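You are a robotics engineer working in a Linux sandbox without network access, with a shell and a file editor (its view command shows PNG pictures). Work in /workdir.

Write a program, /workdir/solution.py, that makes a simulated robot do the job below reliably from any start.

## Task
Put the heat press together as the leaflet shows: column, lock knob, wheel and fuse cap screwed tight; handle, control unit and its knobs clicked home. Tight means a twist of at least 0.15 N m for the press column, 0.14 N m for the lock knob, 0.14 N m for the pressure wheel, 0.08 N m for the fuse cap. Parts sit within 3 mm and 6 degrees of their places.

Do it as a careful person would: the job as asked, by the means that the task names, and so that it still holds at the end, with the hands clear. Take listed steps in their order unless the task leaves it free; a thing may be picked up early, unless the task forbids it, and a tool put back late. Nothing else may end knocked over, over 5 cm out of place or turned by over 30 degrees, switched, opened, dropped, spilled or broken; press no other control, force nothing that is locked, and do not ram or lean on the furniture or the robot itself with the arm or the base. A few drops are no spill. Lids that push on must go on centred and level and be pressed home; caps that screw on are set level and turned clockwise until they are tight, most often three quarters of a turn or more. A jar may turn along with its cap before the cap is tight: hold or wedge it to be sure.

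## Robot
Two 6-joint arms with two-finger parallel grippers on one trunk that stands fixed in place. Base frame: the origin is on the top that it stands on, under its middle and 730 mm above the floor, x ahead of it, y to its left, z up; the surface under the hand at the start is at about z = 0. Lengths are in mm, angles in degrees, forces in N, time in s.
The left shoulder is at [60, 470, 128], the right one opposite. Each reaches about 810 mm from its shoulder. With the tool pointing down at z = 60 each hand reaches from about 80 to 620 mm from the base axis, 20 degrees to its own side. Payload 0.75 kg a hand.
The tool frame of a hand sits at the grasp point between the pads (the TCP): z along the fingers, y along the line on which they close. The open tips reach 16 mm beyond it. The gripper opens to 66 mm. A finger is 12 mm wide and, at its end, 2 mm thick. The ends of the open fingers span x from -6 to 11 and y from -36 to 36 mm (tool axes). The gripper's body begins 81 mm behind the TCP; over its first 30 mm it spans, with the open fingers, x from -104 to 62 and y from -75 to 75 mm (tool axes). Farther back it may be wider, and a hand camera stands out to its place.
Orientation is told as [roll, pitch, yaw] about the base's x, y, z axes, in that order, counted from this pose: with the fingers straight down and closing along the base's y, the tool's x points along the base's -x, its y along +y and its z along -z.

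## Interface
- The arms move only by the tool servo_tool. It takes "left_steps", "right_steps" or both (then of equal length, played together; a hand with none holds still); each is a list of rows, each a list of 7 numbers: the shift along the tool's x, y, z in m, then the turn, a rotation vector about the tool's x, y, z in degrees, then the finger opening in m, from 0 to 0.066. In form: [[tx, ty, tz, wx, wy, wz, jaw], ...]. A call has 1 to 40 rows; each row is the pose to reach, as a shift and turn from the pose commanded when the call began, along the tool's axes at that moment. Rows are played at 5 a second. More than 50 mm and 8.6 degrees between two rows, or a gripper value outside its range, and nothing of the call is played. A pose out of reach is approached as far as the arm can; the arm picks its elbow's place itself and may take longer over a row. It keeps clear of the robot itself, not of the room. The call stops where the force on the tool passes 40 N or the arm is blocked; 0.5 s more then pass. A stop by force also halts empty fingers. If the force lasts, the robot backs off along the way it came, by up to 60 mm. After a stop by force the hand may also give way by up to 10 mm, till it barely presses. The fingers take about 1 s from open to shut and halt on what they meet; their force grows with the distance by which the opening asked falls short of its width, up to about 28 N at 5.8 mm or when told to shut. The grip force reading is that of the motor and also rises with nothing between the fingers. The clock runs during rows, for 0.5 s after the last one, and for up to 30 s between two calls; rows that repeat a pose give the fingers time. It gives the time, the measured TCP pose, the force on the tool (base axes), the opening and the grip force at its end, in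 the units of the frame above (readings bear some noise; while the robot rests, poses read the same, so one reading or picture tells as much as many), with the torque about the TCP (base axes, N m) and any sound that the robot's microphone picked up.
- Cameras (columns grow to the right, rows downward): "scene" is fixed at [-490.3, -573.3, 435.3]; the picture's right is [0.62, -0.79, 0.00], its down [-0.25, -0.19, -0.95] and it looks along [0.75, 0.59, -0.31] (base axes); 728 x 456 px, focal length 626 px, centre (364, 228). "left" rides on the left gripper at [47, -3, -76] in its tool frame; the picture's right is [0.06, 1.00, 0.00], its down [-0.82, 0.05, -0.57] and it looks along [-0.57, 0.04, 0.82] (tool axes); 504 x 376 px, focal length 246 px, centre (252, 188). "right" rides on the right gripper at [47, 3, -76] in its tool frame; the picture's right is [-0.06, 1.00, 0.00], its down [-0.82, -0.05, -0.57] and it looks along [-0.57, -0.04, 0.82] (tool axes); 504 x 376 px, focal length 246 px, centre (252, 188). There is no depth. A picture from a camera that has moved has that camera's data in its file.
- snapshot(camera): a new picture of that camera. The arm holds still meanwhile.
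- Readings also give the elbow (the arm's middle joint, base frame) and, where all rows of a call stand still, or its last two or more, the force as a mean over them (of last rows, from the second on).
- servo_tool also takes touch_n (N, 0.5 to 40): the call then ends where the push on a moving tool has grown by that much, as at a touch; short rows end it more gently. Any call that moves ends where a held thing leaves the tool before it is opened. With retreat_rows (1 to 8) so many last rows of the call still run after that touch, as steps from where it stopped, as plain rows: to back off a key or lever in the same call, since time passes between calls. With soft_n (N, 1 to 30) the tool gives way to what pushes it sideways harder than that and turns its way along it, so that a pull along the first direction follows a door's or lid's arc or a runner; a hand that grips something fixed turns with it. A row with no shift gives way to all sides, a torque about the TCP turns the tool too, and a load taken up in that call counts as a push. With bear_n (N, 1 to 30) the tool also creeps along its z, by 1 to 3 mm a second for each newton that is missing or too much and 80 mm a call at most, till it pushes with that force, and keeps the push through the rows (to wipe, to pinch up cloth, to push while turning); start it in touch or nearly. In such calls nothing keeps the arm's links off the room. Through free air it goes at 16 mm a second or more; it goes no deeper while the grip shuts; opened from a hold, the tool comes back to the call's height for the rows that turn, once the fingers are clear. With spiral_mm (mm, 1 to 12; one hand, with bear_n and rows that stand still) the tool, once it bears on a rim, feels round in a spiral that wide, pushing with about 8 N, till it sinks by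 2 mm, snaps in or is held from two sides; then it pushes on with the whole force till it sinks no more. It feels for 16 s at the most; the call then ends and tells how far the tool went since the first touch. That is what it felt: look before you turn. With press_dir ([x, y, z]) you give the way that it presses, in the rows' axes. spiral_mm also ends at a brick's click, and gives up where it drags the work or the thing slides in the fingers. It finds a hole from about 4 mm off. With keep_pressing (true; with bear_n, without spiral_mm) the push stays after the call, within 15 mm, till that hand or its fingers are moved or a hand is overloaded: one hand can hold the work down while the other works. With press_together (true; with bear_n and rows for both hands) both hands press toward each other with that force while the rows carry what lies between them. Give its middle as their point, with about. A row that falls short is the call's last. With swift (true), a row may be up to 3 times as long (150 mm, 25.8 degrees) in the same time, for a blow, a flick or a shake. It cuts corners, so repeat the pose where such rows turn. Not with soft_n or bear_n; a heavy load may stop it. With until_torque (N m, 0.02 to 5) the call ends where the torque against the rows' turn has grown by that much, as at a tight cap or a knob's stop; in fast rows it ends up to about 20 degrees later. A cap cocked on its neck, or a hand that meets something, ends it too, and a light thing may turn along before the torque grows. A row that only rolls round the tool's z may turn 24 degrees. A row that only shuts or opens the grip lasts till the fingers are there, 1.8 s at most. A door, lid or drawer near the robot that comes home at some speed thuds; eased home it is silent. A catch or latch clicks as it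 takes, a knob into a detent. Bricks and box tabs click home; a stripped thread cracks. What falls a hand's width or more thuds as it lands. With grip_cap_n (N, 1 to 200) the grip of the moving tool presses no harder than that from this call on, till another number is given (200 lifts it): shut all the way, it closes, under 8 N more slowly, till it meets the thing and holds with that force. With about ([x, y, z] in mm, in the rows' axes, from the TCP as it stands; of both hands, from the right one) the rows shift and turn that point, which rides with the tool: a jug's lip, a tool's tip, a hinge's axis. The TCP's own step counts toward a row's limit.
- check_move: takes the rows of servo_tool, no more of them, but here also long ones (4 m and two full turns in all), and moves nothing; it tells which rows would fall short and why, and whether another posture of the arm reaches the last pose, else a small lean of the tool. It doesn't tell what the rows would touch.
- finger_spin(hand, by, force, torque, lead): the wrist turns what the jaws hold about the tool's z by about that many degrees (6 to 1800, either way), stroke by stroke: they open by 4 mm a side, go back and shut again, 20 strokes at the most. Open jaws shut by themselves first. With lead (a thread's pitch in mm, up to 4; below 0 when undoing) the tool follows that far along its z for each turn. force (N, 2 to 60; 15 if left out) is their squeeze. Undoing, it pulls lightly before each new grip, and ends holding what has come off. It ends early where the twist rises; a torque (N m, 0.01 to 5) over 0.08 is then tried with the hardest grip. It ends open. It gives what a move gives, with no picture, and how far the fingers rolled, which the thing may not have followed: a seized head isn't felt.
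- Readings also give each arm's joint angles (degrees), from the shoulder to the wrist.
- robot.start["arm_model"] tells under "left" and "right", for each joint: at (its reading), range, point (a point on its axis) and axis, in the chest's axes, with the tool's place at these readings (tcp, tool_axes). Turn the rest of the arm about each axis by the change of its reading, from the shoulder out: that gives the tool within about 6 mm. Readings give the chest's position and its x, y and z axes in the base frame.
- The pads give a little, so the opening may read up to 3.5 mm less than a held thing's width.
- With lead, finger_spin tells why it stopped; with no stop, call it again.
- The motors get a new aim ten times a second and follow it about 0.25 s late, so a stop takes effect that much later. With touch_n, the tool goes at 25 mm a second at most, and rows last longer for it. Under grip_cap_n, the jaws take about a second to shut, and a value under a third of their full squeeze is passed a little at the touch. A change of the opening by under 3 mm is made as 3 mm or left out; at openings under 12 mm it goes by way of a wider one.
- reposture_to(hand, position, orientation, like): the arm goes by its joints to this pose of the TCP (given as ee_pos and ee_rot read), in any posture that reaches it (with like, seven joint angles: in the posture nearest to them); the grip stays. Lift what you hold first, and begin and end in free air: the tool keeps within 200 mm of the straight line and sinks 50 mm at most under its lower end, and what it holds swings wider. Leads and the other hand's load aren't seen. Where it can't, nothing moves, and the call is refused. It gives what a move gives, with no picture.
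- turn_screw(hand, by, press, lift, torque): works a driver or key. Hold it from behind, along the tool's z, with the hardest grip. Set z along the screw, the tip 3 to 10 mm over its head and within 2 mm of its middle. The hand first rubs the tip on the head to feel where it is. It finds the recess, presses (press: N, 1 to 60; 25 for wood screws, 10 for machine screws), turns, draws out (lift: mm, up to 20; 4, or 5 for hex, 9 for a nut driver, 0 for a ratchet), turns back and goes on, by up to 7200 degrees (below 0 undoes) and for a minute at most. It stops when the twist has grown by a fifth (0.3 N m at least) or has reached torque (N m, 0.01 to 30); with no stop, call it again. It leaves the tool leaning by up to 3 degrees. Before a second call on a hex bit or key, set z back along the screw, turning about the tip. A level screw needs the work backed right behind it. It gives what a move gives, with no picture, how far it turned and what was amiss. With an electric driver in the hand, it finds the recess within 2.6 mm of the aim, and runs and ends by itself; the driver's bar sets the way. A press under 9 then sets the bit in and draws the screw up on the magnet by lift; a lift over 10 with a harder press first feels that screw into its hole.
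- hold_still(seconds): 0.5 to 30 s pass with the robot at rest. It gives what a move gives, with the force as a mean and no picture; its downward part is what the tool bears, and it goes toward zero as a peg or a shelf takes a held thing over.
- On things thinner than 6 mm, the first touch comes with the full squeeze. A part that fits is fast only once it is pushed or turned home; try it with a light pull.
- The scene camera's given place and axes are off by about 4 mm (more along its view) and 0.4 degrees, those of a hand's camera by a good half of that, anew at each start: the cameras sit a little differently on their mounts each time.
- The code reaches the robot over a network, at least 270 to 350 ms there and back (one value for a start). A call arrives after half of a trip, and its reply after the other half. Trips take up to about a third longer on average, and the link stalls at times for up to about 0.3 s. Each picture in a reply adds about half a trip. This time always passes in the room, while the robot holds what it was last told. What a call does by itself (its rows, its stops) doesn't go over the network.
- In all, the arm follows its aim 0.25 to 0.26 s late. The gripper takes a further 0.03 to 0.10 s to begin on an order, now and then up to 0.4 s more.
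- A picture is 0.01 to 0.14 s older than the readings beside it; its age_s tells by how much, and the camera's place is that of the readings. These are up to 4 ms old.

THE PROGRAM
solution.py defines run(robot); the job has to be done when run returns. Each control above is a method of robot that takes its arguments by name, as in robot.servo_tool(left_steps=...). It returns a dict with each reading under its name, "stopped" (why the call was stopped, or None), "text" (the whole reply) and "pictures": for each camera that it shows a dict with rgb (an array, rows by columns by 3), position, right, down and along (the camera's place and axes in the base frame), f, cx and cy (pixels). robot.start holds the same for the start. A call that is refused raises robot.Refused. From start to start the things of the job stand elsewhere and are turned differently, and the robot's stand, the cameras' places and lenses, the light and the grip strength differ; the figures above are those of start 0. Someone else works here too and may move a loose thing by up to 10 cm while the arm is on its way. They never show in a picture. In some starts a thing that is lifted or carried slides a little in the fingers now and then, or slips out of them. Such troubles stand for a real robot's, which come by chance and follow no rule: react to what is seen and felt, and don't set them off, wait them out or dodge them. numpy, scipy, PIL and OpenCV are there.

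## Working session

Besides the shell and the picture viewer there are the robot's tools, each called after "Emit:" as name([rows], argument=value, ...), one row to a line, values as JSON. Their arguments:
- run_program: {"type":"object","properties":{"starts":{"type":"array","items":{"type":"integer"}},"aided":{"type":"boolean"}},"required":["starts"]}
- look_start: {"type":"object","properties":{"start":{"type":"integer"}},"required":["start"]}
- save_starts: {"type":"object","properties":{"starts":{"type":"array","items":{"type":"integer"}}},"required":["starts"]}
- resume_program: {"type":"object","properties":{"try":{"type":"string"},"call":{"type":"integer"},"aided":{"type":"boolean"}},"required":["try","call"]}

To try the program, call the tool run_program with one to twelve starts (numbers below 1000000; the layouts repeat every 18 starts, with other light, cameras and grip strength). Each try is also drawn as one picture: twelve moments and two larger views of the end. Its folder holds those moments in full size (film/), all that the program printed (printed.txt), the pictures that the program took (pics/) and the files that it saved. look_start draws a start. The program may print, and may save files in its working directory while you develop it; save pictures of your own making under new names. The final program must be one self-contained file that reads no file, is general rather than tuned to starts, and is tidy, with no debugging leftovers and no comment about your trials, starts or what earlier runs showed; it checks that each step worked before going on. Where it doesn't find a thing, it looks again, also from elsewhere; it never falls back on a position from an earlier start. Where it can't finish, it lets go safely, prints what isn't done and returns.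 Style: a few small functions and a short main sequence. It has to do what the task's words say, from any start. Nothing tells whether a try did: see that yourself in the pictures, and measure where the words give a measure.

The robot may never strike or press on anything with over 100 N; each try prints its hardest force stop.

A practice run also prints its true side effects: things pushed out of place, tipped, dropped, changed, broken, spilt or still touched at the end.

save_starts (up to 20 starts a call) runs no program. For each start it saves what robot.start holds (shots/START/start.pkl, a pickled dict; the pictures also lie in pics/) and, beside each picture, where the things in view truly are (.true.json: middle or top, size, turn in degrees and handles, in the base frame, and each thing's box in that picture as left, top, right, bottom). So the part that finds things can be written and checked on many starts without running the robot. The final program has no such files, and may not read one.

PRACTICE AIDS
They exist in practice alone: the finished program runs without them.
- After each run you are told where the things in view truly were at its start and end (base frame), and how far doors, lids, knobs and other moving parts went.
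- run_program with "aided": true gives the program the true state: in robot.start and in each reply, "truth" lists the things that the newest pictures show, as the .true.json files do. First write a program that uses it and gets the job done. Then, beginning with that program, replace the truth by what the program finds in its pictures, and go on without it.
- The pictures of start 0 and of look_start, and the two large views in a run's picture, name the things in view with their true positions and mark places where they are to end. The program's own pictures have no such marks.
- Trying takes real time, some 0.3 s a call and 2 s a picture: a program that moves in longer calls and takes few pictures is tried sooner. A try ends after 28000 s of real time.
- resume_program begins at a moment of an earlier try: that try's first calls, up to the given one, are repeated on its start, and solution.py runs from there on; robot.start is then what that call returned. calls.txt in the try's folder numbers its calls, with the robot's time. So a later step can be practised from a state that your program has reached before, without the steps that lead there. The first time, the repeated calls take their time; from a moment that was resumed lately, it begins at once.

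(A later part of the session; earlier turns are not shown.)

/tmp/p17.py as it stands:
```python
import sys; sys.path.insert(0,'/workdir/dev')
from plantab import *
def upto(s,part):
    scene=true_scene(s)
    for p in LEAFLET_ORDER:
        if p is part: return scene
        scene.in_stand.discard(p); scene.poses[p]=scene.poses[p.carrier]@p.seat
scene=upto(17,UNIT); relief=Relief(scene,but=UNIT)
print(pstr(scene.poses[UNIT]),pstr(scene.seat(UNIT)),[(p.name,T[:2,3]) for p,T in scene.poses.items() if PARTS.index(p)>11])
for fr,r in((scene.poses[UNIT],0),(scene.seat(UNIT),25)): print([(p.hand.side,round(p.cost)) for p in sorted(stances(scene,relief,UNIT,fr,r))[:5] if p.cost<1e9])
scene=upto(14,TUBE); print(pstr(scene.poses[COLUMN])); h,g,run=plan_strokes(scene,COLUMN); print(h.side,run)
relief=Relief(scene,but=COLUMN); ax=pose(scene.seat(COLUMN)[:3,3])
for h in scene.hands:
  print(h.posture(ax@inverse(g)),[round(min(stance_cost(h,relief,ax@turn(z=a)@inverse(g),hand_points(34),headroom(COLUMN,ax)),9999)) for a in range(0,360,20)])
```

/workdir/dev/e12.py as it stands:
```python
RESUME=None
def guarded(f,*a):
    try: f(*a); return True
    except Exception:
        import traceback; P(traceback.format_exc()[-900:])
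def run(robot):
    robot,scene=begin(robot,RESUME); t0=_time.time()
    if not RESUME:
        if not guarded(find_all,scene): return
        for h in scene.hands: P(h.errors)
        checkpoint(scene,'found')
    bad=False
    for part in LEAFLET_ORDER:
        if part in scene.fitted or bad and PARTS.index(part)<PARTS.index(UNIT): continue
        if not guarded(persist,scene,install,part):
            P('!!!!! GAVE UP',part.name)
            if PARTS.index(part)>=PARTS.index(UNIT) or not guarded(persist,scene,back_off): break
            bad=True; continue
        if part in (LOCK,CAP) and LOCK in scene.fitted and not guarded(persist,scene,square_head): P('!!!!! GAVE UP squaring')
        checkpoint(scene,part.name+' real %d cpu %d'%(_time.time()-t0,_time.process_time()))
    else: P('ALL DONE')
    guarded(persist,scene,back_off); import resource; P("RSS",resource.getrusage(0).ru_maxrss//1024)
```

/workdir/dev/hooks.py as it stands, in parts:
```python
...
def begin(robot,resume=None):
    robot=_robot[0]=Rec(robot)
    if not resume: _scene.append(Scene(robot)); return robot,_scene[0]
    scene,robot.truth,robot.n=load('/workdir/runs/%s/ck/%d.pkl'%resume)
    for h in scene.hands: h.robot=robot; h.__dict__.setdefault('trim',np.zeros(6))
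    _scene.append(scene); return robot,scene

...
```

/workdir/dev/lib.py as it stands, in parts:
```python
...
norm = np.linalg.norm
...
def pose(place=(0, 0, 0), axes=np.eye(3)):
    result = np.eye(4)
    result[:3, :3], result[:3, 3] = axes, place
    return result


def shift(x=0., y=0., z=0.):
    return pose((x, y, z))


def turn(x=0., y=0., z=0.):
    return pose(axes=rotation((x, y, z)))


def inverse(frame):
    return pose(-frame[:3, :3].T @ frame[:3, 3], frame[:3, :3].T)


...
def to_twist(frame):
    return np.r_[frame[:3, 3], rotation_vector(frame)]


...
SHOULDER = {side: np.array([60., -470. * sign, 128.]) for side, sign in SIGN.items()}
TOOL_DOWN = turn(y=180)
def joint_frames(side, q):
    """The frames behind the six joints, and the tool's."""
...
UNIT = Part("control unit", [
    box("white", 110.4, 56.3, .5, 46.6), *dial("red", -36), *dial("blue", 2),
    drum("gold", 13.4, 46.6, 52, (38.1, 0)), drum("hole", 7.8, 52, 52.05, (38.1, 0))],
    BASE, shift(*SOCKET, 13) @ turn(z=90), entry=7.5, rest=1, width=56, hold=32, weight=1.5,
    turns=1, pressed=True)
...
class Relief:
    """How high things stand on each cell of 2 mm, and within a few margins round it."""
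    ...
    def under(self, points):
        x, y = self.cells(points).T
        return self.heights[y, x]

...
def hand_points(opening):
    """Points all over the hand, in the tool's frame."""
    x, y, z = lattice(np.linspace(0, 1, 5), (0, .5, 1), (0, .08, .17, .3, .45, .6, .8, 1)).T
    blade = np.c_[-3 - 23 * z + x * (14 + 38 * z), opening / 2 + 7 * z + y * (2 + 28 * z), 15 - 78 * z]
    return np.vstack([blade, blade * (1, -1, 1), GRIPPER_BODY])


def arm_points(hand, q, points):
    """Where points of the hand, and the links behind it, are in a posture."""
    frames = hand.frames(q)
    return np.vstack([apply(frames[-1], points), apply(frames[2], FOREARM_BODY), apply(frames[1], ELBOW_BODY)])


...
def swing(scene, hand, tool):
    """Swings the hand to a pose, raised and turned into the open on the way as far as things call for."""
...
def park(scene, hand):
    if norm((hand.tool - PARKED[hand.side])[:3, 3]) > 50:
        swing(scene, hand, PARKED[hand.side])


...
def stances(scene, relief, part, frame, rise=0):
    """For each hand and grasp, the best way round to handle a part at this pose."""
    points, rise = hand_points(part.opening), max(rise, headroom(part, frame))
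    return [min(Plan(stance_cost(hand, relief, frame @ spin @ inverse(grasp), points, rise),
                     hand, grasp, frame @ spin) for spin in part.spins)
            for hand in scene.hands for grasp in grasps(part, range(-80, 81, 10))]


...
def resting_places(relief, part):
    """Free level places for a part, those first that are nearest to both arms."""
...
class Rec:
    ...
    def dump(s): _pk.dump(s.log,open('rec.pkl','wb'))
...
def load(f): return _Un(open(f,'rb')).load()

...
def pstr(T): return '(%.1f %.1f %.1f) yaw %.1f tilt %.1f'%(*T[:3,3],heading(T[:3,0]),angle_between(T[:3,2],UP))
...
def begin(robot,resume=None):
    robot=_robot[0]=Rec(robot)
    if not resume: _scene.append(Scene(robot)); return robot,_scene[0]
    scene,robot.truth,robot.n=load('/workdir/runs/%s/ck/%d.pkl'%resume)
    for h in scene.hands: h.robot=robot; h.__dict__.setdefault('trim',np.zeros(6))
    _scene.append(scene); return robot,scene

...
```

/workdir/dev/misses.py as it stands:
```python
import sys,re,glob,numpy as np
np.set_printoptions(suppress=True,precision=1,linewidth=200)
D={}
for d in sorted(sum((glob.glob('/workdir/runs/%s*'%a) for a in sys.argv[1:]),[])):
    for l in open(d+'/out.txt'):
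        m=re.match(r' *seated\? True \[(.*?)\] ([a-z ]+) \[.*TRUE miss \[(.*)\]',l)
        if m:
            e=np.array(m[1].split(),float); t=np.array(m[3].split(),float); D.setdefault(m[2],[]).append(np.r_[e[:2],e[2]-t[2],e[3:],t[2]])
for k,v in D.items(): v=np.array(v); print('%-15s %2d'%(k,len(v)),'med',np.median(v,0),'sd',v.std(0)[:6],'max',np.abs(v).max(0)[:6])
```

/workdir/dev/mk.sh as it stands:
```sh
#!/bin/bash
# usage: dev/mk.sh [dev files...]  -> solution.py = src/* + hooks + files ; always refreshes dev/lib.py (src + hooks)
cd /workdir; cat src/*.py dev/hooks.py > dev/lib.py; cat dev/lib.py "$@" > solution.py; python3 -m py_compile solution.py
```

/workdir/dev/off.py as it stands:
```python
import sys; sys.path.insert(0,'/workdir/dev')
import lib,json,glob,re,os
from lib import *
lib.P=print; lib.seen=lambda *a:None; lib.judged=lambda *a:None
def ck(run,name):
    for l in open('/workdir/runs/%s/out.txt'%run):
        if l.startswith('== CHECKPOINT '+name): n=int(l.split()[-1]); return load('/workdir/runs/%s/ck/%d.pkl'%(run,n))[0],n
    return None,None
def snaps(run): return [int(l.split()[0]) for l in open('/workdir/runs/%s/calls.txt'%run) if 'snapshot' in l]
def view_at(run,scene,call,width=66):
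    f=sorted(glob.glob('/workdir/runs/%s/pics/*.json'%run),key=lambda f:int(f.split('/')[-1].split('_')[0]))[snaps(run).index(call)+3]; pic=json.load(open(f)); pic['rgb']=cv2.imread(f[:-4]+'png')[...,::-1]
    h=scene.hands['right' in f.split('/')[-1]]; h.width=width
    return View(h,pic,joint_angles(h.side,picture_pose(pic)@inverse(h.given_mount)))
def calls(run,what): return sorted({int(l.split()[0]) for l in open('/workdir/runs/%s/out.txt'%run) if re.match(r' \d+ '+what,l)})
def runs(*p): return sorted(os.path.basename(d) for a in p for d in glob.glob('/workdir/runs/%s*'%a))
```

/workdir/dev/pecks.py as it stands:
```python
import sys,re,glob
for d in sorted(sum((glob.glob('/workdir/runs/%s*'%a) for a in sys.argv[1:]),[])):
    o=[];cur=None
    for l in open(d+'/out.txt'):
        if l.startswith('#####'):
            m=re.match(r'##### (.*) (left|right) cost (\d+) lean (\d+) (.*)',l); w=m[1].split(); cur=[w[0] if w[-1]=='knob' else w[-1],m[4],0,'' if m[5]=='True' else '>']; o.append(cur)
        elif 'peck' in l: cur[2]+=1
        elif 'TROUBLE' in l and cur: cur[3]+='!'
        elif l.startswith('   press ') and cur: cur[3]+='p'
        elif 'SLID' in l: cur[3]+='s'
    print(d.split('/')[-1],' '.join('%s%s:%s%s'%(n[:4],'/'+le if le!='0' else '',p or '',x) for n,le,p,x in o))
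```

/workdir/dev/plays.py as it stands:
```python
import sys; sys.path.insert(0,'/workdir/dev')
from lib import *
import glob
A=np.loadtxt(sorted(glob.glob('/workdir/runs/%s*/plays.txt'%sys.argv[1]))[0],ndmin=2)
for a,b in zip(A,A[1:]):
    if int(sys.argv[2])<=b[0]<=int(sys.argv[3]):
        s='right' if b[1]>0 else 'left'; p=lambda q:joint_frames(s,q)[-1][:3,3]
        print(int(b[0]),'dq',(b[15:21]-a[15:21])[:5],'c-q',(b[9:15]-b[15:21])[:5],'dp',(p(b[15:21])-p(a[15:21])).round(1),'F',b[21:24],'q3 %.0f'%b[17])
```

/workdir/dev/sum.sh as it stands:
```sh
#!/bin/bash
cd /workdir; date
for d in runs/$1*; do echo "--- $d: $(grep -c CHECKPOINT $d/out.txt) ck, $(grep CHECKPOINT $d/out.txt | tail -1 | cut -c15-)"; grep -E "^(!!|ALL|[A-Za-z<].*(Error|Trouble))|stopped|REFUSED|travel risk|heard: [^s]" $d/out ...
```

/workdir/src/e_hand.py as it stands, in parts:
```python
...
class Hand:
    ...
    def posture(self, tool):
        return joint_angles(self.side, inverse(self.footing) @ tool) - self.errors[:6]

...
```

```bash
cd /workdir && cat >> /tmp/p17.py <<'E'
h=scene.hands[0]; p=arm_points(h,h.posture(ax@inverse(g)),hand_points(34)); b=relief.under(p)>p[:,2]; print(p[b][:3],relief.under(p)[b][:3],[(k.name,pstr(T)) for k,T in scene.poses.items() if norm(T[:2,3]-ax[:2,3])<120])
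scene=upto(17,UNIT); relief=Relief(scene,but=UNIT)
for pl in resting_places(relief,UNIT): print(pstr(pl),[round(min(min(p.cost for p in stances(scene,relief,UNIT,pl) if p.hand is h),9999)) for h in scene.hands])
E
python3 /tmp/p17.py | tail -n +8
```

```text
[[301.   112.27 162.5 ]
 [301.   119.57 162.5 ]] [171.7 171.7] [('base', '(327.0 22.0 0.0) yaw 3.0 tilt 0.0'), ('press column', '(283.7 84.8 33.4) yaw 3.0 tilt 0.0'), ('lock knob', '(312.3 123.9 150.5) yaw 99.0 tilt 0.0')]
(130.0 0.0 0.0) yaw 0.0 tilt 0.0 [5, 5]
(175.0 -60.0 0.0) yaw 0.0 tilt 0.0 [4, 2]
(115.0 75.0 0.0) yaw 0.0 tilt 0.0 [4, 20]
(100.0 -90.0 0.0) yaw 0.0 tilt 0.0 [61, 3]
(145.0 0.0 0.0) yaw 30.0 tilt 0.0 [4, 2]
(100.0 -60.0 0.0) yaw 30.0 tilt 0.0 [18, 15]
(100.0 75.0 0.0) yaw 30.0 tilt 0.0 [10, 67]
(175.0 -75.0 0.0) yaw 30.0 tilt 0.0 [8, 1]
(115.0 0.0 0.0) yaw 60.0 tilt 0.0 [18, 64]
(175.0 -45.0 0.0) yaw 60.0 tilt 0.0 [1, 0]
(160.0 60.0 0.0) yaw 60.0 tilt 0.0 [1, 2]
(100.0 -75.0 0.0) yaw 60.0 tilt 0.0 [54, 34]
(100.0 0.0 0.0) yaw 90.0 tilt 0.0 [4792, 4792]
(175.0 0.0 0.0) yaw 90.0 tilt 0.0 [0, 0]
(100.0 -75.0 0.0) yaw 90.0 tilt 0.0 [1425, 11]
(100.0 75.0 0.0) yaw 90.0 tilt 0.0 [11, 1425]
(115.0 0.0 0.0) yaw 120.0 tilt 0.0 [64, 18]
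(190.0 -15.0 0.0) yaw 120.0 tilt 0.0 [0, 2]
(160.0 60.0 0.0) yaw 120.0 tilt 0.0 [1, 2]
(115.0 -75.0 0.0) yaw 120.0 tilt 0.0 [56, 6]
(145.0 0.0 0.0) yaw 150.0 tilt 0.0 [2, 4]
(100.0 60.0 0.0) yaw 150.0 tilt 0.0 [15, 18]
(100.0 -75.0 0.0) yaw 150.0 tilt 0.0 [67, 10]
(145.0 120.0 0.0) yaw 150.0 tilt 0.0 [2, 28]
(130.0 0.0 0.0) yaw 180.0 tilt 0.0 [5, 5]
(175.0 -60.0 0.0) yaw 180.0 tilt 0.0 [4, 2]
(115.0 75.0 0.0) yaw 180.0 tilt 0.0 [4, 20]
(100.0 -90.0 0.0) yaw 180.0 tilt 0.0 [61, 3]
(145.0 0.0 0.0) yaw -150.0 tilt 0.0 [4, 2]
(100.0 -60.0 0.0) yaw -150.0 tilt 0.0 [18, 15]
(100.0 75.0 0.0) yaw -150.0 tilt 0.0 [10, 67]
(175.0 -75.0 0.0) yaw -150.0 tilt 0.0 [8, 1]
(115.0 0.0 0.0) yaw -120.0 tilt 0.0 [18, 64]
(175.0 -45.0 0.0) yaw -120.0 tilt 0.0 [1, 0]
(160.0 60.0 0.0) yaw -120.0 tilt 0.0 [1, 2]
(100.0 -75.0 0.0) yaw -120.0 tilt 0.0 [54, 34]
(100.0 0.0 0.0) yaw -90.0 tilt 0.0 [4792, 4791]
(175.0 0.0 0.0) yaw -90.0 tilt 0.0 [0, 0]
(100.0 -75.0 0.0) yaw -90.0 tilt 0.0 [1425, 11]
(100.0 75.0 0.0) yaw -90.0 tilt 0.0 [11, 1425]
(115.0 0.0 0.0) yaw -60.0 tilt 0.0 [64, 18]
(190.0 -15.0 0.0) yaw -60.0 tilt 0.0 [0, 2]
(160.0 60.0 0.0) yaw -60.0 tilt 0.0 [1, 2]
(115.0 -75.0 0.0) yaw -60.0 tilt 0.0 [56, 6]
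(145.0 0.0 0.0) yaw -30.0 tilt 0.0 [2, 4]
(100.0 60.0 0.0) yaw -30.0 tilt 0.0 [15, 18]
(100.0 -75.0 0.0) yaw -30.0 tilt 0.0 [67, 10]
(145.0 120.0 0.0) yaw -30.0 tilt 0.0 [2, 28]
```

```bash
cd /workdir && python3 dev/plantab.py 17 0 10 11 13| tail -5; cat dev/truth.py
```

```text
17 l 0:0    l 0:15   l 0:7    l 0:8    l10:20   l10:35   l 0:4    r20:38   l30:46   r30:58   r40:97   r 0>91   r 0>71   r40:97   r30:67      -     329/0 161/10 329/0 245/0 8s
 0 l 0:0    l 0:15   l 0:8    l 0:10   l 0:1    l 0:16   l 0:4    r10:32   l 0:1    r30:55   r50:88   r 0>96   r40:86   r30:73   r20:48   l 0:8    329/0 329/0 329/0 238/0 8s
10 l10:17   l20:46   l10:25   l10:28   l20:49   l20:51   l20:59   l20:37   r10:27   r30:47   r50:85   r 0>87   r40:103  r 0>78   l30:68   l 0:21   189/10 133/30 175/10 329/10 8s
11 l 0:0    l 0:15   l 0:16   l 0:20   l10:35   l20:49   l 0:13   r20:41   l20:45   r30:47   r60:112  r 0>105  r40:85   r20:69   r20:44   l30:69   329/0 189/10 329/0 238/0 9s
13 l 0:3    l 0:17   l50:129  l40:103  l 0:10   l 0:27   l 0:18   r20:37   l 0:0    r30:61   r50:106  r 0>96   r40:78   r30:65   r20:38   r40:81   84/0 329/0 329/0 259/0 7s
import json,collections
def truth(s):
    T={}
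    for c in ['scene','left','right']:
        for t in json.load(open(f'/workdir/shots/{s}/pics/000_{c}.true.json'))['things']: T[t['name']]=t
    return T
```

```bash
cd /workdir && sed -i 's/_scene.append(Scene(robot))/_scene[:]=[Scene(robot)]/' dev/hooks.py && dev/mk.sh dev/e12.py
```

```text
(no output)
```

Emit:
run_program(starts=[18,21,23,25,26,29,19,35], aided=true)

```text
start 18: the program ran to its end; ended at 1623 s after 730 calls; force stops 0; side effects: none; picture: runs/034_start18/film.png
truly, at the start (base frame, mm): heat press base middle [263.0, 98.0, 25.0], turned 10.0 degrees; lower platen middle [231.0, 440.0, 15.0], turned -90.0 degrees; silicone pad middle [314.0, 439.0, 11.0], turned -90.0 degrees; heater head middle [399.0, 438.0, 54.0], turned -90.0 degrees; coil spring middle [69.0, 317.0, 13.0], turned 160.0 degrees; spacer tube middle [139.0, 312.0, 40.0], turned -3.0 degrees; press arm middle [474.0, 413.0, 18.0], turned 0.0 degrees; fuse middle [385.0, -285.0, 21.0], turned -90.0 degrees; press column middle [463.0, 294.0, 73.0], turned -90.0 degrees; lock knob middle [146.0, -72.0, 12.0], turned 87.0 degrees; handle rod middle [460.0, -285.0, 48.0], turned -90.0 degrees; handle grip middle [115.0, -136.0, 13.0], turned 176.0 degrees; control unit middle [425.0, -125.0, 34.0], turned -90.0 degrees; heat knob middle [305.0, -85.0, 13.0], turned 140.0 degrees; time knob middle [383.0, -355.0, 8.0], turned -79.0 degrees; control tray middle [350.0, -200.0, 13.0], turned -90.0 degrees
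truly, at the end (base frame, mm): heat press base middle [263.0, 98.0, 25.0], turned 10.0 degrees; lower platen middle [231.0, 46.0, 50.0], turned 10.0 degrees; silicone pad middle [231.0, 46.0, 62.0], turned 10.0 degrees; heater head middle [230.0, 46.0, 117.0], turned -170.0 degrees; coil spring middle [69.0, 317.0, 13.0], turned 160.0 degrees; spacer tube middle [212.0, 155.0, 85.0], turned -9.0 degrees; press arm middle [474.0, 413.0, 18.0], turned 0.0 degrees; press column middle [212.0, 155.0, 99.0], turned -141.0 degrees; lock knob middle [146.0, -72.0, 12.0], turned 87.0 degrees; handle rod middle [459.0, -286.0, 48.0], turned -90.0 degrees; handle grip middle [115.0, -136.0, 13.0], turned 176.0 degrees; control unit middle [342.0, 102.0, 42.0], turned 10.0 degrees; heat knob middle [348.0, 66.0, 68.0], turned 119.0 degrees; time knob middle [341.0, 104.0, 68.0], turned -105.0 degrees; fuse cap middle [335.0, 139.0, 66.0], turned 119.0 degrees; platen tray middle [348.0, 387.0, 10.0], turned -90.0 degrees

start 21: the program ran to its end; ended at 2086 s after 945 calls; force stops 0; side effects: none; picture: runs/034_start21/film.png
truly, at the start (base frame, mm): heat press base middle [333.0, 125.0, 25.0], turned -86.0 degrees; lower platen middle [161.0, 317.0, 10.0], turned 100.0 degrees; silicone pad middle [311.0, 505.0, 11.0], turned -89.0 degrees; heater head middle [396.0, 507.0, 54.0], turned -89.0 degrees; coil spring middle [230.0, 343.0, 18.0], turned -138.0 degrees; spacer tube middle [290.0, 406.0, 45.0], turned 146.0 degrees; press arm middle [471.0, 483.0, 18.0], turned 1.0 degrees; fuse middle [385.0, -235.0, 21.0], turned -90.0 degrees; press column middle [464.0, 364.0, 73.0], turned -89.0 degrees; lock knob middle [70.0, -248.0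, 12.0], turned 123.0 degrees; pressure wheel middle [264.0, -217.0, 17.0], turned 56.0 degrees; handle rod middle [460.0, -235.0, 48.0], turned -90.0 degrees; handle grip middle [61.0, -74.0, 13.0], turned -139.0 degrees; control unit middle [425.0, -75.0, 34.0], turned -90.0 degrees; heat knob middle [315.0, -70.0, 13.0], turned -90.0 degrees; time knob middle [457.0, -311.0, 8.0], turned -97.0 degrees
truly, at the end (base frame, mm): heat press base middle [333.0, 125.0, 25.0], turned -86.0 degrees; lower platen middle [161.0, 317.0, 10.0], turned 100.0 degrees; silicone pad middle [311.0, 505.0, 11.0], turned -89.0 degrees; heater head middle [396.0, 507.0, 54.0], turned -89.0 degrees; coil spring middle [230.0, 343.0, 18.0], turned -138.0 degrees; spacer tube middle [395.0, 169.0, 85.0], turned 122.0 degrees; press arm middle [471.0, 483.0, 18.0], turned 1.0 degrees; fuse middle [367.0, 47.0, 68.0], turned -69.0 degrees; press column middle [395.0, 169.0, 99.0], turned -116.0 degrees; lock knob middle [70.0, -248.0, 12.0], turned 123.0 degrees; pressure wheel middle [262.0, -217.0, 17.0], turned 55.0 degrees; handle rod middle [458.0, -236.0, 48.0], turned -90.0 degrees; handle grip middle [61.0, -74.0, 13.0], turned -139.0 degrees; control unit middle [329.0, 46.0, 42.0], turned -86.0 degrees; heat knob middle [293.0, 43.0, 68.0], turned -123.0 degrees; time knob middle [331.0, 46.0, 68.0], turned -107.0 degrees

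start 23: the program ran to its end; ended at 2418 s after 1145 calls; force stops 3, the hardest at 40 N; side effects: none; picture: runs/034_start23/film.png
truly, at the start (base frame, mm): heat press base middle [294.0, 35.0, 25.0], turned 161.0 degrees; lower platen middle [232.0, 392.0, 15.0], turned -90.0 degrees; silicone pad middle [293.0, 273.0, 11.0], turned 12.0 degrees; heater head middle [400.0, 392.0, 54.0], turned -90.0 degrees; coil spring middle [107.0, 220.0, 13.0], turned 77.0 degrees; spacer tube middle [144.0, 365.0, 40.0], turned 158.0 degrees; press arm middle [475.0, 367.0, 18.0], turned 0.0 degrees; fuse middle [385.0, -335.0, 21.0], turned -90.0 degrees; press column middle [465.0, 248.0, 73.0], turned -90.0 degrees; lock knob middle [233.0, -181.0, 17.0], turned -2.0 degrees; pressure wheel middle [96.0, -145.0, 12.0], turned 168.0 degrees; handle rod middle [460.0, -335.0, 48.0], turned -90.0 degrees; handle grip middle [165.0, -360.0, 13.0], turned 40.0 degrees; control unit middle [425.0, -175.0, 34.0], turned -90.0 degrees; heat knob middle [315.0, -170.0, 13.0], turned -90.0 degrees; time knob middle [544.0, -382.0, 8.0], turned -115.0 degrees
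truly, at the end (base frame, mm): heat press base middle [294.0, 35.0, 25.0], turned 161.0 degrees; lower platen middle [232.0, 392.0, 15.0], turned -90.0 degrees; silicone pad middle [293.0, 273.0, 11.0], turned 12.0 degrees; heater head middle [400.0, 392.0, 54.0], turned -90.0 degrees; coil spring middle [107.0, 220.0, 13.0], turned 77.0 degrees; spacer tube middle [134.0, 361.0, 40.0], turned 154.0 degrees; press arm middle [475.0, 367.0, 18.0], turned 0.0 degrees; fuse middle [386.0, -334.0, 21.0], turned -90.0 degrees; press column middle [311.0, -39.0, 99.0], turned -124.0 degrees; lock knob middle [234.0, -180.0, 17.0], turned -2.0 degrees; pressure wheel middle [96.0, -145.0, 12.0], turned 168.0 degrees; handle rod middle [461.0, -335.0, 48.0], turned -90.0 degrees; handle grip middle [165.0, -360.0, 13.0], turned 40.0 degrees; control unit middle [435.0, -162.0, 34.0], turned -89.0 degrees; heat knob middle [316.0, -169.0, 13.0], turned -90.0 degrees; time knob middle [544.0, -382.0, 8.0], turned -115.0 degrees

start 25: the program ran to its end; ended at 2896 s after 1445 calls; force stops 1, the hardest at 40 N; side effects: none; picture: runs/034_start25/film.png
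truly, at the start (base frame, mm): heat press base middle [316.0, 32.0, 25.0], turned -166.0 degrees; lower platen middle [232.0, 392.0, 15.0], turned -90.0 degrees; silicone pad middle [315.0, 392.0, 11.0], turned -90.0 degrees; heater head middle [400.0, 392.0, 54.0], turned -90.0 degrees; coil spring middle [309.0, 279.0, 18.0], turned 153.0 degrees; spacer tube middle [58.0, 282.0, 40.0], turned 2.0 degrees; press arm middle [475.0, 367.0, 18.0], turned 0.0 degrees; fuse middle [385.0, -335.0, 21.0], turned -90.0 degrees; press column middle [465.0, 248.0, 73.0], turned -90.0 degrees; lock knob middle [112.0, -114.0, 12.0], turned -2.0 degrees; pressure wheel middle [83.0, -247.0, 12.0], turned 125.0 degrees; handle rod middle [460.0, -335.0, 48.0], turned -90.0 degrees; handle grip middle [231.0, -272.0, 18.0], turned -41.0 degrees; control unit middle [425.0, -175.0, 34.0], turned -90.0 degrees; heat knob middle [315.0, -170.0, 13.0], turned -90.0 degrees; time knob middle [330.0, -235.0, 13.0], turned -139.0 degrees
truly, at the end (base frame, mm): heat press base middle [317.0, 32.0, 25.0], turned -166.0 degrees; lower platen middle [255.0, 379.0, 15.0], turned -85.0 degrees; silicone pad middle [315.0, 392.0, 11.0], turned -90.0 degrees; heater head middle [400.0, 392.0, 54.0], turned -90.0 degrees; coil spring middle [309.0, 279.0, 18.0], turned 153.0 degrees; spacer tube middle [372.0, -21.0, 85.0], turned 62.0 degrees; press arm middle [475.0, 367.0, 18.0], turned 0.0 degrees; fuse middle [248.0, -14.0, 51.0], turned -46.0 degrees; press column middle [371.0, -21.0, 99.0], turned -119.0 degrees; lock knob middle [112.0, -114.0, 12.0], turned -2.0 degrees; pressure wheel middle [83.0, -247.0, 12.0], turned 125.0 degrees; handle rod middle [460.0, -336.0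, 48.0], turned -90.0 degrees; handle grip middle [228.0, -276.0, 18.0], turned -121.0 degrees; control unit middle [239.0, 23.0, 42.0], turned -166.0 degrees; heat knob middle [230.0, 58.0, 68.0], turned -76.0 degrees; time knob middle [239.0, 21.0, 68.0], turned -131.0 degrees

start 26: the program ran to its end; ended at 2650 s after 1216 calls; force stops 12, the hardest at 40 N; side effects: none; picture: runs/034_start26/film.png
truly, at the start (base frame, mm): heat press base middle [348.0, 76.0, 25.0], turned -96.0 degrees; lower platen middle [232.0, 442.0, 15.0], turned -90.0 degrees; silicone pad middle [315.0, 442.0, 11.0], turned -90.0 degrees; heater head middle [400.0, 442.0, 54.0], turned -90.0 degrees; coil spring middle [127.0, 291.0, 13.0], turned -40.0 degrees; spacer tube middle [239.0, 290.0, 45.0], turned 20.0 degrees; press arm middle [475.0, 417.0, 18.0], turned 0.0 degrees; fuse middle [385.0, -285.0, 21.0], turned -90.0 degrees; press column middle [465.0, 298.0, 73.0], turned -90.0 degrees; lock knob middle [210.0, -150.0, 17.0], turned -93.0 degrees; pressure wheel middle [144.0, -220.0, 12.0], turned 151.0 degrees; handle rod middle [460.0, -285.0, 48.0], turned -90.0 degrees; handle grip middle [216.0, -100.0, 18.0], turned 102.0 degrees; control unit middle [425.0, -125.0, 34.0], turned -90.0 degrees; heat knob middle [281.0, -86.0, 13.0], turned -137.0 degrees; time knob middle [342.0, -257.0, 13.0], turned 121.0 degrees
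truly, at the end (base frame, mm): heat press base middle [348.0, 76.0, 25.0], turned -96.0 degrees; lower platen middle [307.0, 120.0, 50.0], turned -95.0 degrees; silicone pad middle [308.0, 120.0, 62.0], turned -95.0 degrees; heater head middle [307.0, 119.0, 117.0], turned -96.0 degrees; coil spring middle [308.0, 119.0, 111.0], turned -15.0 degrees; spacer tube middle [417.0, 109.0, 85.0], turned 27.0 degrees; press arm middle [362.0, 115.0, 137.0], turned -95.0 degrees; fuse middle [369.0, -4.0, 56.0], turned -58.0 degrees; lock knob middle [417.0, 110.0, 162.0], turned -70.0 degrees; pressure wheel middle [307.0, 119.0, 162.0], turned -64.0 degrees; handle rod middle [362.0, 115.0, 175.0], turned 56.0 degrees; handle grip middle [362.0, 115.0, 220.0], turned 174.0 degrees; control unit middle [331.0, 0.0, 42.0], turned -96.0 degrees; heat knob middle [329.0, -116.0, 13.0], turned 108.0 degrees; time knob middle [315.0, -235.0, 13.0], turned 64.0 degrees; fuse cap middle [298.0, -254.0, 12.0], turned -87.0 degrees

start 29: the program ran to its end; ended at 2967 s after 1412 calls; force stops 2, the hardest at 40 N; side effects: none; picture: runs/034_start29/film.png
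truly, at the start (base frame, mm): heat press base middle [357.0, 31.0, 25.0], turned 6.0 degrees; lower platen middle [219.0, 404.0, 15.0], turned -91.0 degrees; silicone pad middle [302.0, 403.0, 11.0], turned -91.0 degrees; heater head middle [373.0, 355.0, 54.0], turned -99.0 degrees; coil spring middle [230.0, 306.0, 18.0], turned 12.0 degrees; spacer tube middle [211.0, 249.0, 45.0], turned -15.0 degrees; press arm middle [461.0, 375.0, 18.0], turned -1.0 degrees; fuse middle [385.0, -335.0, 21.0], turned -90.0 degrees; press column middle [449.0, 256.0, 73.0], turned -91.0 degrees; lock knob middle [101.0, -138.0, 12.0], turned -175.0 degrees; pressure wheel middle [111.0, -332.0, 12.0], turned -168.0 degrees; handle rod middle [460.0, -335.0, 48.0], turned -90.0 degrees; handle grip middle [262.0, -166.0, 18.0], turned -139.0 degrees; control unit middle [425.0, -175.0, 34.0], turned -90.0 degrees; heat knob middle [342.0, -136.0, 13.0], turned 152.0 degrees; fuse cap middle [375.0, -270.0, 12.0], turned -145.0 degrees
truly, at the end (base frame, mm): heat press base middle [357.0, 31.0, 25.0], turned 6.0 degrees; lower platen middle [219.0, 404.0, 15.0], turned -91.0 degrees; silicone pad middle [302.0, 403.0, 11.0], turned -91.0 degrees; heater head middle [373.0, 355.0, 54.0], turned -99.0 degrees; coil spring middle [230.0, 306.0, 18.0], turned 12.0 degrees; spacer tube middle [311.0, 91.0, 85.0], turned -24.0 degrees; press arm middle [461.0, 375.0, 18.0], turned -1.0 degrees; fuse middle [432.0, 68.0, 66.0], turned 77.0 degrees; press column middle [310.0, 91.0, 99.0], turned -112.0 degrees; lock knob middle [101.0, -138.0, 12.0], turned -175.0 degrees; pressure wheel middle [111.0, -332.0, 12.0], turned -168.0 degrees; handle rod middle [512.0, -265.0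, 50.0], turned -75.0 degrees; handle grip middle [372.0, -307.0, 18.0], turned 88.0 degrees; control unit middle [436.0, 30.0, 42.0], turned 6.0 degrees; heat knob middle [440.0, -6.0, 68.0], turned 32.0 degrees; time knob middle [436.0, 32.0, 68.0], turned 161.0 degrees

start 19: the program ran to its end; ended at 2836 s after 1279 calls; force stops 1, the hardest at 40 N; side effects: none; picture: runs/034_start19/film.png
truly, at the start (base frame, mm): heat press base middle [341.0, 156.0, 25.0], turned 171.0 degrees; lower platen middle [232.0, 492.0, 15.0], turned -90.0 degrees; silicone pad middle [315.0, 492.0, 11.0], turned -90.0 degrees; heater head middle [400.0, 492.0, 54.0], turned -90.0 degrees; coil spring middle [273.0, 333.0, 18.0], turned -172.0 degrees; spacer tube middle [224.0, 369.0, 45.0], turned 98.0 degrees; press arm middle [475.0, 467.0, 18.0], turned 0.0 degrees; fuse middle [385.0, -235.0, 21.0], turned -90.0 degrees; press column middle [465.0, 348.0, 73.0], turned -90.0 degrees; lock knob middle [232.0, -220.0, 17.0], turned 75.0 degrees; pressure wheel middle [110.0, -244.0, 12.0], turned -7.0 degrees; handle rod middle [460.0, -235.0, 48.0], turned -90.0 degrees; handle grip middle [83.0, -60.0, 13.0], turned -151.0 degrees; control unit middle [405.0, -75.0, 34.0], turned -113.0 degrees; heat knob middle [290.0, -72.0, 13.0], turned 104.0 degrees; fuse cap middle [421.0, -257.0, 12.0], turned -13.0 degrees
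truly, at the end (base frame, mm): heat press base middle [341.0, 156.0, 25.0], turned 171.0 degrees; lower platen middle [387.0, 194.0, 50.0], turned 171.0 degrees; silicone pad middle [388.0, 193.0, 62.0], turned 171.0 degrees; heater head middle [389.0, 193.0, 117.0], turned 170.0 degrees; coil spring middle [388.0, 193.0, 111.0], turned -122.0 degrees; spacer tube middle [370.0, 85.0, 85.0], turned 75.0 degrees; press arm middle [379.0, 139.0, 137.0], turned 169.0 degrees; lock knob middle [370.0, 85.0, 162.0], turned 151.0 degrees; pressure wheel middle [389.0, 193.0, 162.0], turned 43.0 degrees; handle rod middle [379.0, 140.0, 175.0], turned -161.0 degrees; handle grip middle [82.0, -58.0, 13.0], turned -153.0 degrees; control unit middle [265.0, 178.0, 42.0], turned 171.0 degrees; heat knob middle [271.0, 214.0, 68.0], turned 107.0 degrees; time knob middle [265.0, 176.0, 68.0], turned 72.0 degrees; fuse cap middle [259.0, 141.0, 66.0], turned 141.0 degrees; platen tray middle [350.0, 440.0, 10.0], turned -90.0 degrees

start 35: the program ran to its end; ended at 3458 s after 1516 calls; force stops 0; side effects: none; picture: runs/034_start35/film.png
truly, at the start (base frame, mm): heat press base middle [362.0, 66.0, 25.0], turned 8.0 degrees; lower platen middle [232.0, 392.0, 15.0], turned -90.0 degrees; silicone pad middle [315.0, 392.0, 11.0], turned -90.0 degrees; heater head middle [392.0, 345.0, 54.0], turned -102.0 degrees; coil spring middle [122.0, 227.0, 13.0], turned 11.0 degrees; spacer tube middle [94.0, 321.0, 40.0], turned -161.0 degrees; press arm middle [475.0, 367.0, 18.0], turned 0.0 degrees; fuse middle [385.0, -335.0, 21.0], turned -90.0 degrees; press column middle [465.0, 248.0, 73.0], turned -90.0 degrees; lock knob middle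 [176.0, -169.0, 14.0], turned -152.0 degrees; pressure wheel middle [161.0, -293.0, 12.0], turned 136.0 degrees; handle grip middle [245.0, -299.0, 18.0], turned -11.0 degrees; control unit middle [425.0, -175.0, 34.0], turned -90.0 degrees; heat knob middle [341.0, -148.0, 13.0], turned 99.0 degrees; time knob middle [415.0, -317.0, 13.0], turned 58.0 degrees; fuse cap middle [311.0, -289.0, 12.0], turned 1.0 degrees
truly, at the end (base frame, mm): heat press base middle [363.0, 66.0, 25.0], turned 8.0 degrees; lower platen middle [329.0, 16.0, 50.0], turned 9.0 degrees; silicone pad middle [329.0, 15.0, 62.0], turned -171.0 degrees; heater head middle [330.0, 16.0, 117.0], turned -171.0 degrees; spacer tube middle [313.0, 125.0, 85.0], turned -132.0 degrees; press arm middle [322.0, 70.0, 137.0], turned 9.0 degrees; lock knob middle [313.0, 125.0, 162.0], turned -87.0 degrees; pressure wheel middle [330.0, 16.0, 162.0], turned -5.0 degrees; handle rod middle [322.0, 70.0, 175.0], turned -35.0 degrees; handle grip middle [322.0, 70.0, 220.0], turned -107.0 degrees; control unit middle [441.0, 68.0, 42.0], turned 9.0 degrees; heat knob middle [447.0, 32.0, 68.0], turned 64.0 degrees; time knob middle [441.0, 70.0, 68.0], turned -23.0 degrees; fuse cap middle [436.0, 105.0, 66.0], turned 180.0 degrees; platen tray middle [350.0, 340.0, 10.0], turned -90.0 degrees; control tray middle [350.0, -250.0, 13.0], turned -90.0 degrees
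```

```bash
cd /workdir && dev/sum.sh 034 7; python3 dev/pecks.py 034
```

```text
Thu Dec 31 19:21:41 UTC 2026
--- runs/034_start18: 11 ck, fuse cap real 1421 cpu 121 call 727
!!!!! TROUBLE 299 the left hand was stopped on its way
!!!!! TROUBLE 306 the left hand was stopped on its way
!!!!! TROUBLE 313 the left hand was stopped on its way
!!!!! TROUBLE 320 the left hand was stopped on its way
!!!!! TROUBLE 327 the left hand was stopped on its way
    raise Trouble(f"the {hand.side} hand was stopped on its way")
<run_path>.Trouble: the left hand was stopped on its way
--- runs/034_start19: 16 ck, fuse cap real 2823 cpu 162 call 1276
!!!!! TROUBLE 799 neither hand can take the handle grip to its place
!!!!! TROUBLE 928 the handle grip does not go into its place
!!!!! TROUBLE 943 neither hand can take the handle grip to its place
!!!!! TROUBLE 950 neither hand can take the handle grip to its place
!!!!! TROUBLE 957 neither hand can take the handle grip to its place
<run_path>.Trouble: neither hand can take the handle grip to its place
!!!!! GAVE UP handle grip
--- runs/034_start21: 7 ck, heat knob real 943 cpu 109 call 436
!!!!! TROUBLE 208 neither hand can take the lower platen to its place
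!!!!! TROUBLE 215 neither hand can take the lower platen to its place
!!!!! TROUBLE 222 neither hand can take the lower platen to its place
!!!!! TROUBLE 229 neither hand can take the lower platen to its place
!!!!! TROUBLE 236 neither hand can take the lower platen to its place
<run_path>.Trouble: neither hand can take the lower platen to its place
!!!!! GAVE UP lower platen
--- runs/034_start23: 2 ck, press column real 493 cpu 67 call 169
!!!!! TROUBLE 179 the fingers do not get down round the spacer tube
!!!!! TROUBLE 192 the fingers do not get down round the spacer tube
   [321 servo_tool t=769.2] stopped in row 4 (left hand): force at 40 N 
   [323 servo_tool t=771.8] stopped in row 4 (left hand): force at 40 N 
   [325 servo_tool t=774.8] stopped in row 5 (left hand): force at 40 N 
!!!!! TROUBLE 329 the spacer tube does not go into its place
   travel risk 4442.0725 0.0
--- runs/034_start25: 8 ck, fuse cap real 2508 cpu 147 call 1442
!!!!! TROUBLE 424 the lower platen does not go into its place
!!!!! TROUBLE 584 the lower platen does not go into its place
!!!!! TROUBLE 758 the lower platen does not go into its place
!!!!! TROUBLE 935 the lower platen does not go into its place
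!!!!! TROUBLE 1071 the lower platen does not go into its place
<run_path>.Trouble: the lower platen does not go into its place
!!!!! GAVE UP lower platen
--- runs/034_start26: 13 ck, control unit real 1996 cpu 142 call 913
!!!!! TROUBLE 842 the handle grip is not where it was
   [988 servo_tool t=2218.6] stopped in row 4 (right hand): force at 40 N 
   [1005 servo_tool t=2247.6] stopped in row 3 (right hand): force at 40 N 
   [1019 servo_tool t=2272.4] stopped in row 4 (right hand): force at 40 N 
   [1030 servo_tool t=2291.7] stopped in row 4 (right hand): force at 40 N 
   [1060 servo_tool t=2344.2] stopped in row 4 (right hand): force at 40 N 
   [1074 servo_tool t=2368.2] stopped in row 3 (right hand): force at 40 N 
--- runs/034_start29: 7 ck, heat knob real 1452 cpu 117 call 717
!!!!! TROUBLE 218 the fingers do not get down round the lower platen
!!!!! TROUBLE 232 the fingers do not get down round the lower platen
!!!!! TROUBLE 246 the fingers do not get down round the lower platen
!!!!! TROUBLE 259 the fingers do not get down round the lower platen
!!!!! TROUBLE 273 the fingers do not get down round the lower platen
<run_path>.Trouble: the fingers do not get down round the lower platen
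!!!!! GAVE UP lower platen
--- runs/034_start35: 17 ck, fuse cap real 3355 cpu 194 call 1513
!!!!! TROUBLE 567 the lock knob is not where it was
!!!!! TROUBLE 576 the lock knob is not where it was
!!!!! TROUBLE 585 the lock knob is not where it was
!!!!! TROUBLE 594 the lock knob is not where it was
   travel risk 285.98125 216.64124999999999
!!!!! TROUBLE 1064 the control unit does not go into its place
   [1066 servo_tool t=2459.1] heard: thud / stopped in row 20 (left hand): the held thing left the tool; the commanded pose is now
034_start18 colu:1 tube:1 plat:1s pad:1 head:1!!!!! unit:> unit/30:3sp fuse/30:2p time/30:1 heat/20:1p cap/30:1
034_start19 colu:1 tube/10:1 plat:8s pad:1 head:1 spri:1 arm:4 whee/40:1 lock/40:1 rod/50:1! grip/60:9!!!! unit/40:1p fuse/30:1p time/40:1 heat/10:1 cap/30:1
034_start21 colu:1 tube:1!!!!! unit/10:1 fuse/20:1p time/10:1 heat/10:1 cap/20:1! cap:9! cap:9! cap:9! cap:9!
034_start23 colu/20:1 tube/30:! tube/30:! tube/20:9s! tube/30:! tube/30:! unit/10:9! unit/10:9s! unit/10:9s! unit/10:9!s unit/10:9!
034_start25 colu/20:1 tube/30:1 plat:9sss! plat:9ss! plat:9ssss!s plat:9sss!s plat:9! unit:2 fuse:1p time:1p heat/10:1 cap:1p
034_start26 colu:1 tube/10:1 plat:1ss pad:1 head:1 spri:1 arm:2 whee/40:1 lock/20:5s rod/50:1 grip/50:! grip/60:1 unit:1 fuse/10:1p!p!p!p!p!
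034_start29 colu:1 tube:1 plat:! plat:! plat:! plat/20:! plat/20:! unit/20:2 fuse/30:1p time/20:1p heat/10:9! heat/20:1p!p!p cap/30:9! cap/30:9! cap/30:9! cap/30:9! cap/30:9s!
034_start35 colu:1 tube:1 plat:1 pad:1 head/10:1 spri/10:1 arm:4 whee/20:1 lock/40:! lock/40:! lock/40:! lock/40:! lock/40:2 rod/30:1 grip/60:2 unit:> unit/10:9s!! unit:2 fuse:> fuse:1p time/40:1 heat/20:1 cap:> cap:1s
```

```bash
cd /workdir && cat > dev/at.sh <<'E'
#!/bin/bash
# dev/at.sh RUN pattern before after [filter] [width]
grep -m1 -B$3 -A$4 -E "$2" /workdir/runs/$1/out.txt | grep -E "${5:-.}" | sed 's/  */ /g; s/\[ /[/g; s/ \]/]/g; s/-0\. /0 /g; s/-0\.\]/0]/g; s/\. / /g; s/\.\]/]/g' | cut -c1-${6:-130}
E
chmod +x dev/at.sh; dev/at.sh 034_start18 'TROUBLE 299' 6 0 . 330; python3 dev/plays.py 034_start18 292 299; echo; dev/at.sh 034_start23 'TROUBLE 179' 9 0; dev/at.sh 034_start29 'TROUBLE 218' 7 0;  dev/at.sh 034_start21 'TROUBLE 208' 3 0; grep -h "locate tray" runs/034_start2[19]/out.txt
```

```text
 293 see heater head q0.84 n213 d[0.3 0.1 1.3 -0.5 0.2 0] err [-4.7 3.6 1.2] tilt 0/0.4
 295 see base q0.99 n89 d[0.3 -0.3 0 0 0 0.1] err [-4 4 -0.5] tilt 0/0.1
 295 see heater head q0.85 n193 d[0.3 0.3 -2.3 0.3 -0.3 -0.1] err [-4.5 3.6 0.3] tilt 0/0.3
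 seated? True [-2.19 -0.69 0.86 0.15 0.29 -0.01] heater head [230.0, 46.0, 117.0] yaw -170.0 tilt 0 z [68.0, 165.0] TRUE miss [-1.4 -0.7 0]
== CHECKPOINT heater head real 674 cpu 87 call 295
 [298 servo_tool t=693.7] left hand out of reach, approached as far as the arm can: row 21 (row 21: the arm would meet the robot's body; short by 19.0 mm and 0.0 degrees)
!!!!! TROUBLE 299 the left hand was stopped on its way
292 dq [-0.31 -2.95 -6.02  0.32  9.17] c-q [-0.15 -1.92 -0.94  0.04  0.28] dp [-5.8 17.9 54.6] F [-0.2 -1.6 -4.2] q3 63
294 dq [-1.93  4.25 -6.29 -0.28  2.2 ] c-q [-0.18 -0.11 -1.01 -0.04  0.3 ] dp [21.2 -9.3 -1.1] F [-6.3 13.7 -7.4] q3 56
296 dq [ 19.78 -53.34  93.68   0.01 -40.03] c-q [-0.06 -1.41  0.07  0.06  0.2 ] dp [-172.5  264.1 -175.1] F [ 1.7 -8.1  0.2] q3 150

 169 see press column q0.69 n80 d[-1.5 -0.9 5.4 0.1 -0.2 0] err [-1.3 4.3 -0.4] tilt 0/0.1
 seated? True [0.32 0.14 -0.25 -0.02 0.07 0] press column [311.0, -39.0, 99.0] yaw -124.0 tilt 0 z [33.0, 166.0] TRUE miss [0.3 0.
== CHECKPOINT press column real 493 cpu 67 call 169
 174 locate spacer tube: 0.79 s1.03 q0.77 (142 370) U0 | 0.25 s0.35 q0.71 (141 369) U-1 | 0.08 s0.32 q0.26 (368 124) L160
 174 see spacer tube q0.87 n109 d[0.1 -1.9 0.5 -0.9 -0.9 -1.2] err [-2.5 3.9 -0.1] tilt 0/1.3
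 174 see spacer tube q0.84 n106 d[1 0.2 -1.4 0.5 0.8 -0.1] err [-1.7 3.4 -3.5] tilt 0/0.5
##### spacer tube left cost 66 lean 30 True
 176 see spacer tube q0.88 n83 d[1.1 -0.1 0.9 0.4 0.3 -0.3] err [-1.7 3.4 -3.9] tilt 0/0.2
 [178 servo_tool t=463.7] left hand out of reach, approached as far as the arm can: row 3 (row 3: the arm would meet the robot's b
!!!!! TROUBLE 179 the fingers do not get down round the spacer tube
 211 see lower platen q1.00 n283 d[0.4 -0.4 0.5 0.1 -0.3 -1.3] err [-6.6 0.4 0.7] tilt 0/0.1
 211 see lower platen q0.93 n319 d[0.8 0.6 -1.2 0.1 0 -0.1] err [-7 0.8 0.5] tilt 0/0.2
##### lower platen left cost 70 lean 0 True
 213 see lower platen q0.91 n323 d[0.6 -0.5 0.4 0 0.2 0] err [-7.1 0.9 0.5] tilt 0/0.1
 [214 servo_tool t=532.1] left hand out of reach, approached as far as the arm can: row 3 (row 3: the arm would meet the robot's b
 settle 1.2 0.3
 [217 servo_tool t=536.5] left hand out of reach, approached as far as the arm can: row 3 (row 3: the arm would meet the robot's b
!!!!! TROUBLE 218 the fingers do not get down round the lower platen
 208 locate lower platen: 0.40 s0.46 q0.87 (164 310) U99 | 0.31 s0.35 q0.88 (163 309) U100 | 0.16 s0.32 q0.49 (250 174) U96
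 208 see lower platen q0.98 n258 d[-0.1 -0.3 -1.6 -0.1 -0.2 0.6] err [3.1 -6.9 -0.7] tilt 0/0.1
 208 see lower platen q0.84 n318 d[-0.4 0.4 0.3 0.1 0 0.1] err [3 -7.1 -0.7] tilt 0/0.1
!!!!! TROUBLE 208 neither hand can take the lower platen to its place
 49 locate tray: 0.39 s0.64 q0.62 (346 446) U2 | 0.34 s0.61 q0.56 (346 -156) U0 | 0.16 s0.46 q0.36 (352 156) U94
 49 locate tray: 0.35 s0.62 q0.57 (346 -158) U0 | 0.16 s0.39 q0.43 (346 -136) U0 | 0.13 s0.41 q0.30 (356 152) U92
 49 locate tray: 0.35 s0.63 q0.56 (340 -250) U0 | 0.32 s0.59 q0.54 (330 348) U178 | 0.18 s0.41 q0.44 (300 318) U88
 49 locate tray: 0.32 s0.59 q0.53 (330 350) U178 | 0.18 s0.38 q0.47 (350 -244) U0 | 0.18 s0.41 q0.43 (300 318) U88
```

```bash
cd /workdir && cat > dev/e14.py <<'E'
def run(robot):
    raw=robot; robot,scene=begin(robot); h=scene.hands[0]; rng=np.random.default_rng(0); log=[]
    park(scene,h.other)
    def check(tools):
        back=inverse(joint_frames(h.side,h.command)[-1]); tw=[to_twist(back@T) for T in tools]
        try: r=raw.check_move(left_steps=[np.r_[t[:3]/1000,t[3:],.066].tolist() for t in tw])['text']
        except raw.Refused as e: r='REFUSED '+str(e)
        log.append((np.array(tools),r))
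    def T(j1,r,z,spin,lean): return pose(SHOULDER['left']*(1,1,0))@turn(z=-j1)@shift(r,0,z)@turn(z=spin)@turn(y=-lean)@TOOL_DOWN
    for spin0 in range(-150,151,30):
        swing(scene,h,T(30,380,230,spin0,0))
        for k in range(50):
            j1,z,lean,spin=rng.uniform(-10,100),rng.choice([10,10,30,60,100,150,220]),rng.choice([0,0,0,rng.uniform(-50,50),rng.uniform(-50,50)]),spin0+rng.uniform(-15,15)
            if k<35: check([T(j1,r,z,spin,lean) for r in np.arange(300,20,-8)])
            else:
                r=rng.uniform(280,560); check([T(j,r,z,spin,lean) for j in np.arange(55,100,1.5)])
    _pk.dump(log,open('self.pkl','wb'))
E
dev/mk.sh dev/e14.py
```

```text
(no output)
```

Emit:
run_program(starts=[18], aided=true)

```text
start 18: the program ran to its end; ended at 212 s after 564 calls; force stops 0; side effects: none; picture: runs/035_start18/film.png
truly, at the start (base frame, mm): heat press base middle [263.0, 98.0, 25.0], turned 10.0 degrees; lower platen middle [231.0, 440.0, 15.0], turned -90.0 degrees; silicone pad middle [314.0, 439.0, 11.0], turned -90.0 degrees; heater head middle [399.0, 438.0, 54.0], turned -90.0 degrees; coil spring middle [69.0, 317.0, 13.0], turned 160.0 degrees; spacer tube middle [139.0, 312.0, 40.0], turned -3.0 degrees; press arm middle [474.0, 413.0, 18.0], turned 0.0 degrees; fuse middle [385.0, -285.0, 21.0], turned -90.0 degrees; press column middle [463.0, 294.0, 73.0], turned -90.0 degrees; lock knob middle [146.0, -72.0, 12.0], turned 87.0 degrees; handle rod middle [460.0, -285.0, 48.0], turned -90.0 degrees; handle grip middle [115.0, -136.0, 13.0], turned 176.0 degrees; control unit middle [425.0, -125.0, 34.0], turned -90.0 degrees; heat knob middle [305.0, -85.0, 13.0], turned 140.0 degrees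; time knob middle [383.0, -355.0, 8.0], turned -79.0 degrees; control tray middle [350.0, -200.0, 13.0], turned -90.0 degrees
truly, at the end (base frame, mm): heat press base middle [263.0, 98.0, 25.0], turned 10.0 degrees; lower platen middle [231.0, 440.0, 15.0], turned -90.0 degrees; silicone pad middle [314.0, 439.0, 11.0], turned -90.0 degrees; heater head middle [399.0, 438.0, 54.0], turned -90.0 degrees; coil spring middle [69.0, 317.0, 13.0], turned 160.0 degrees; spacer tube middle [139.0, 312.0, 40.0], turned -3.0 degrees; press arm middle [474.0, 413.0, 18.0], turned 0.0 degrees; fuse middle [385.0, -285.0, 21.0], turned -90.0 degrees; press column middle [463.0, 294.0, 73.0], turned -90.0 degrees; lock knob middle [146.0, -72.0, 12.0], turned 87.0 degrees; handle rod middle [460.0, -285.0, 48.0], turned -90.0 degrees; handle grip middle [115.0, -136.0, 13.0], turned 176.0 degrees; control unit middle [425.0, -125.0, 34.0], turned -90.0 degrees; heat knob middle [305.0, -85.0, 13.0], turned 140.0 degrees; time knob middle [383.0, -355.0, 8.0], turned -79.0 degrees; platen tray middle [348.0, 387.0, 10.0], turned -90.0 degrees
```

```bash
cd /workdir && python3 - <<'E'
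import pickle,re,collections
L=pickle.load(open('runs/035_start18/self.pkl','rb')); print(len(L))
for k in (0,260,290): print(L[k][1][:700],'\n')
print(collections.Counter(m for _,t in L for m in set(re.findall(r'\d: ([a-zA-Z][^;)]*)',t))).most_common(12))
E
```

```text
550
left hand would fall short: row 20, 21, 22, 23, 24, 25, 26, 27, 28, 29, 30, 31, 32, 33, 34, 35 (row 20: the arm would meet the robot's body; short by 10.0 mm and 0.0 degrees; no clear posture reaches the last pose from here) 

left hand would fall short: row 19, 20, 21, 22, 23, 24, 25, 26, 27, 28, 29, 30, 31, 32, 33, 34, 35 (row 19: the arm would meet the robot's body; short by 8.0 mm and 0.0 degrees; no clear posture reaches the last pose from here) 

left hand would fall short: row 24, 25, 26, 27, 28, 29, 30 (row 24: the arm would meet the robot's body; short by 3.0 mm and 0.0 degrees; no clear posture reaches the last pose from here) 

[("the arm would meet the robot's body", 434), ('joint 5 at its end (1 is at the shoulder', 5), ('the arm is stretched', 3), ("the arm can't take that pose from this posture", 2), ('joint 2, 5 at its end (1 is at the shoulder', 1)]
```

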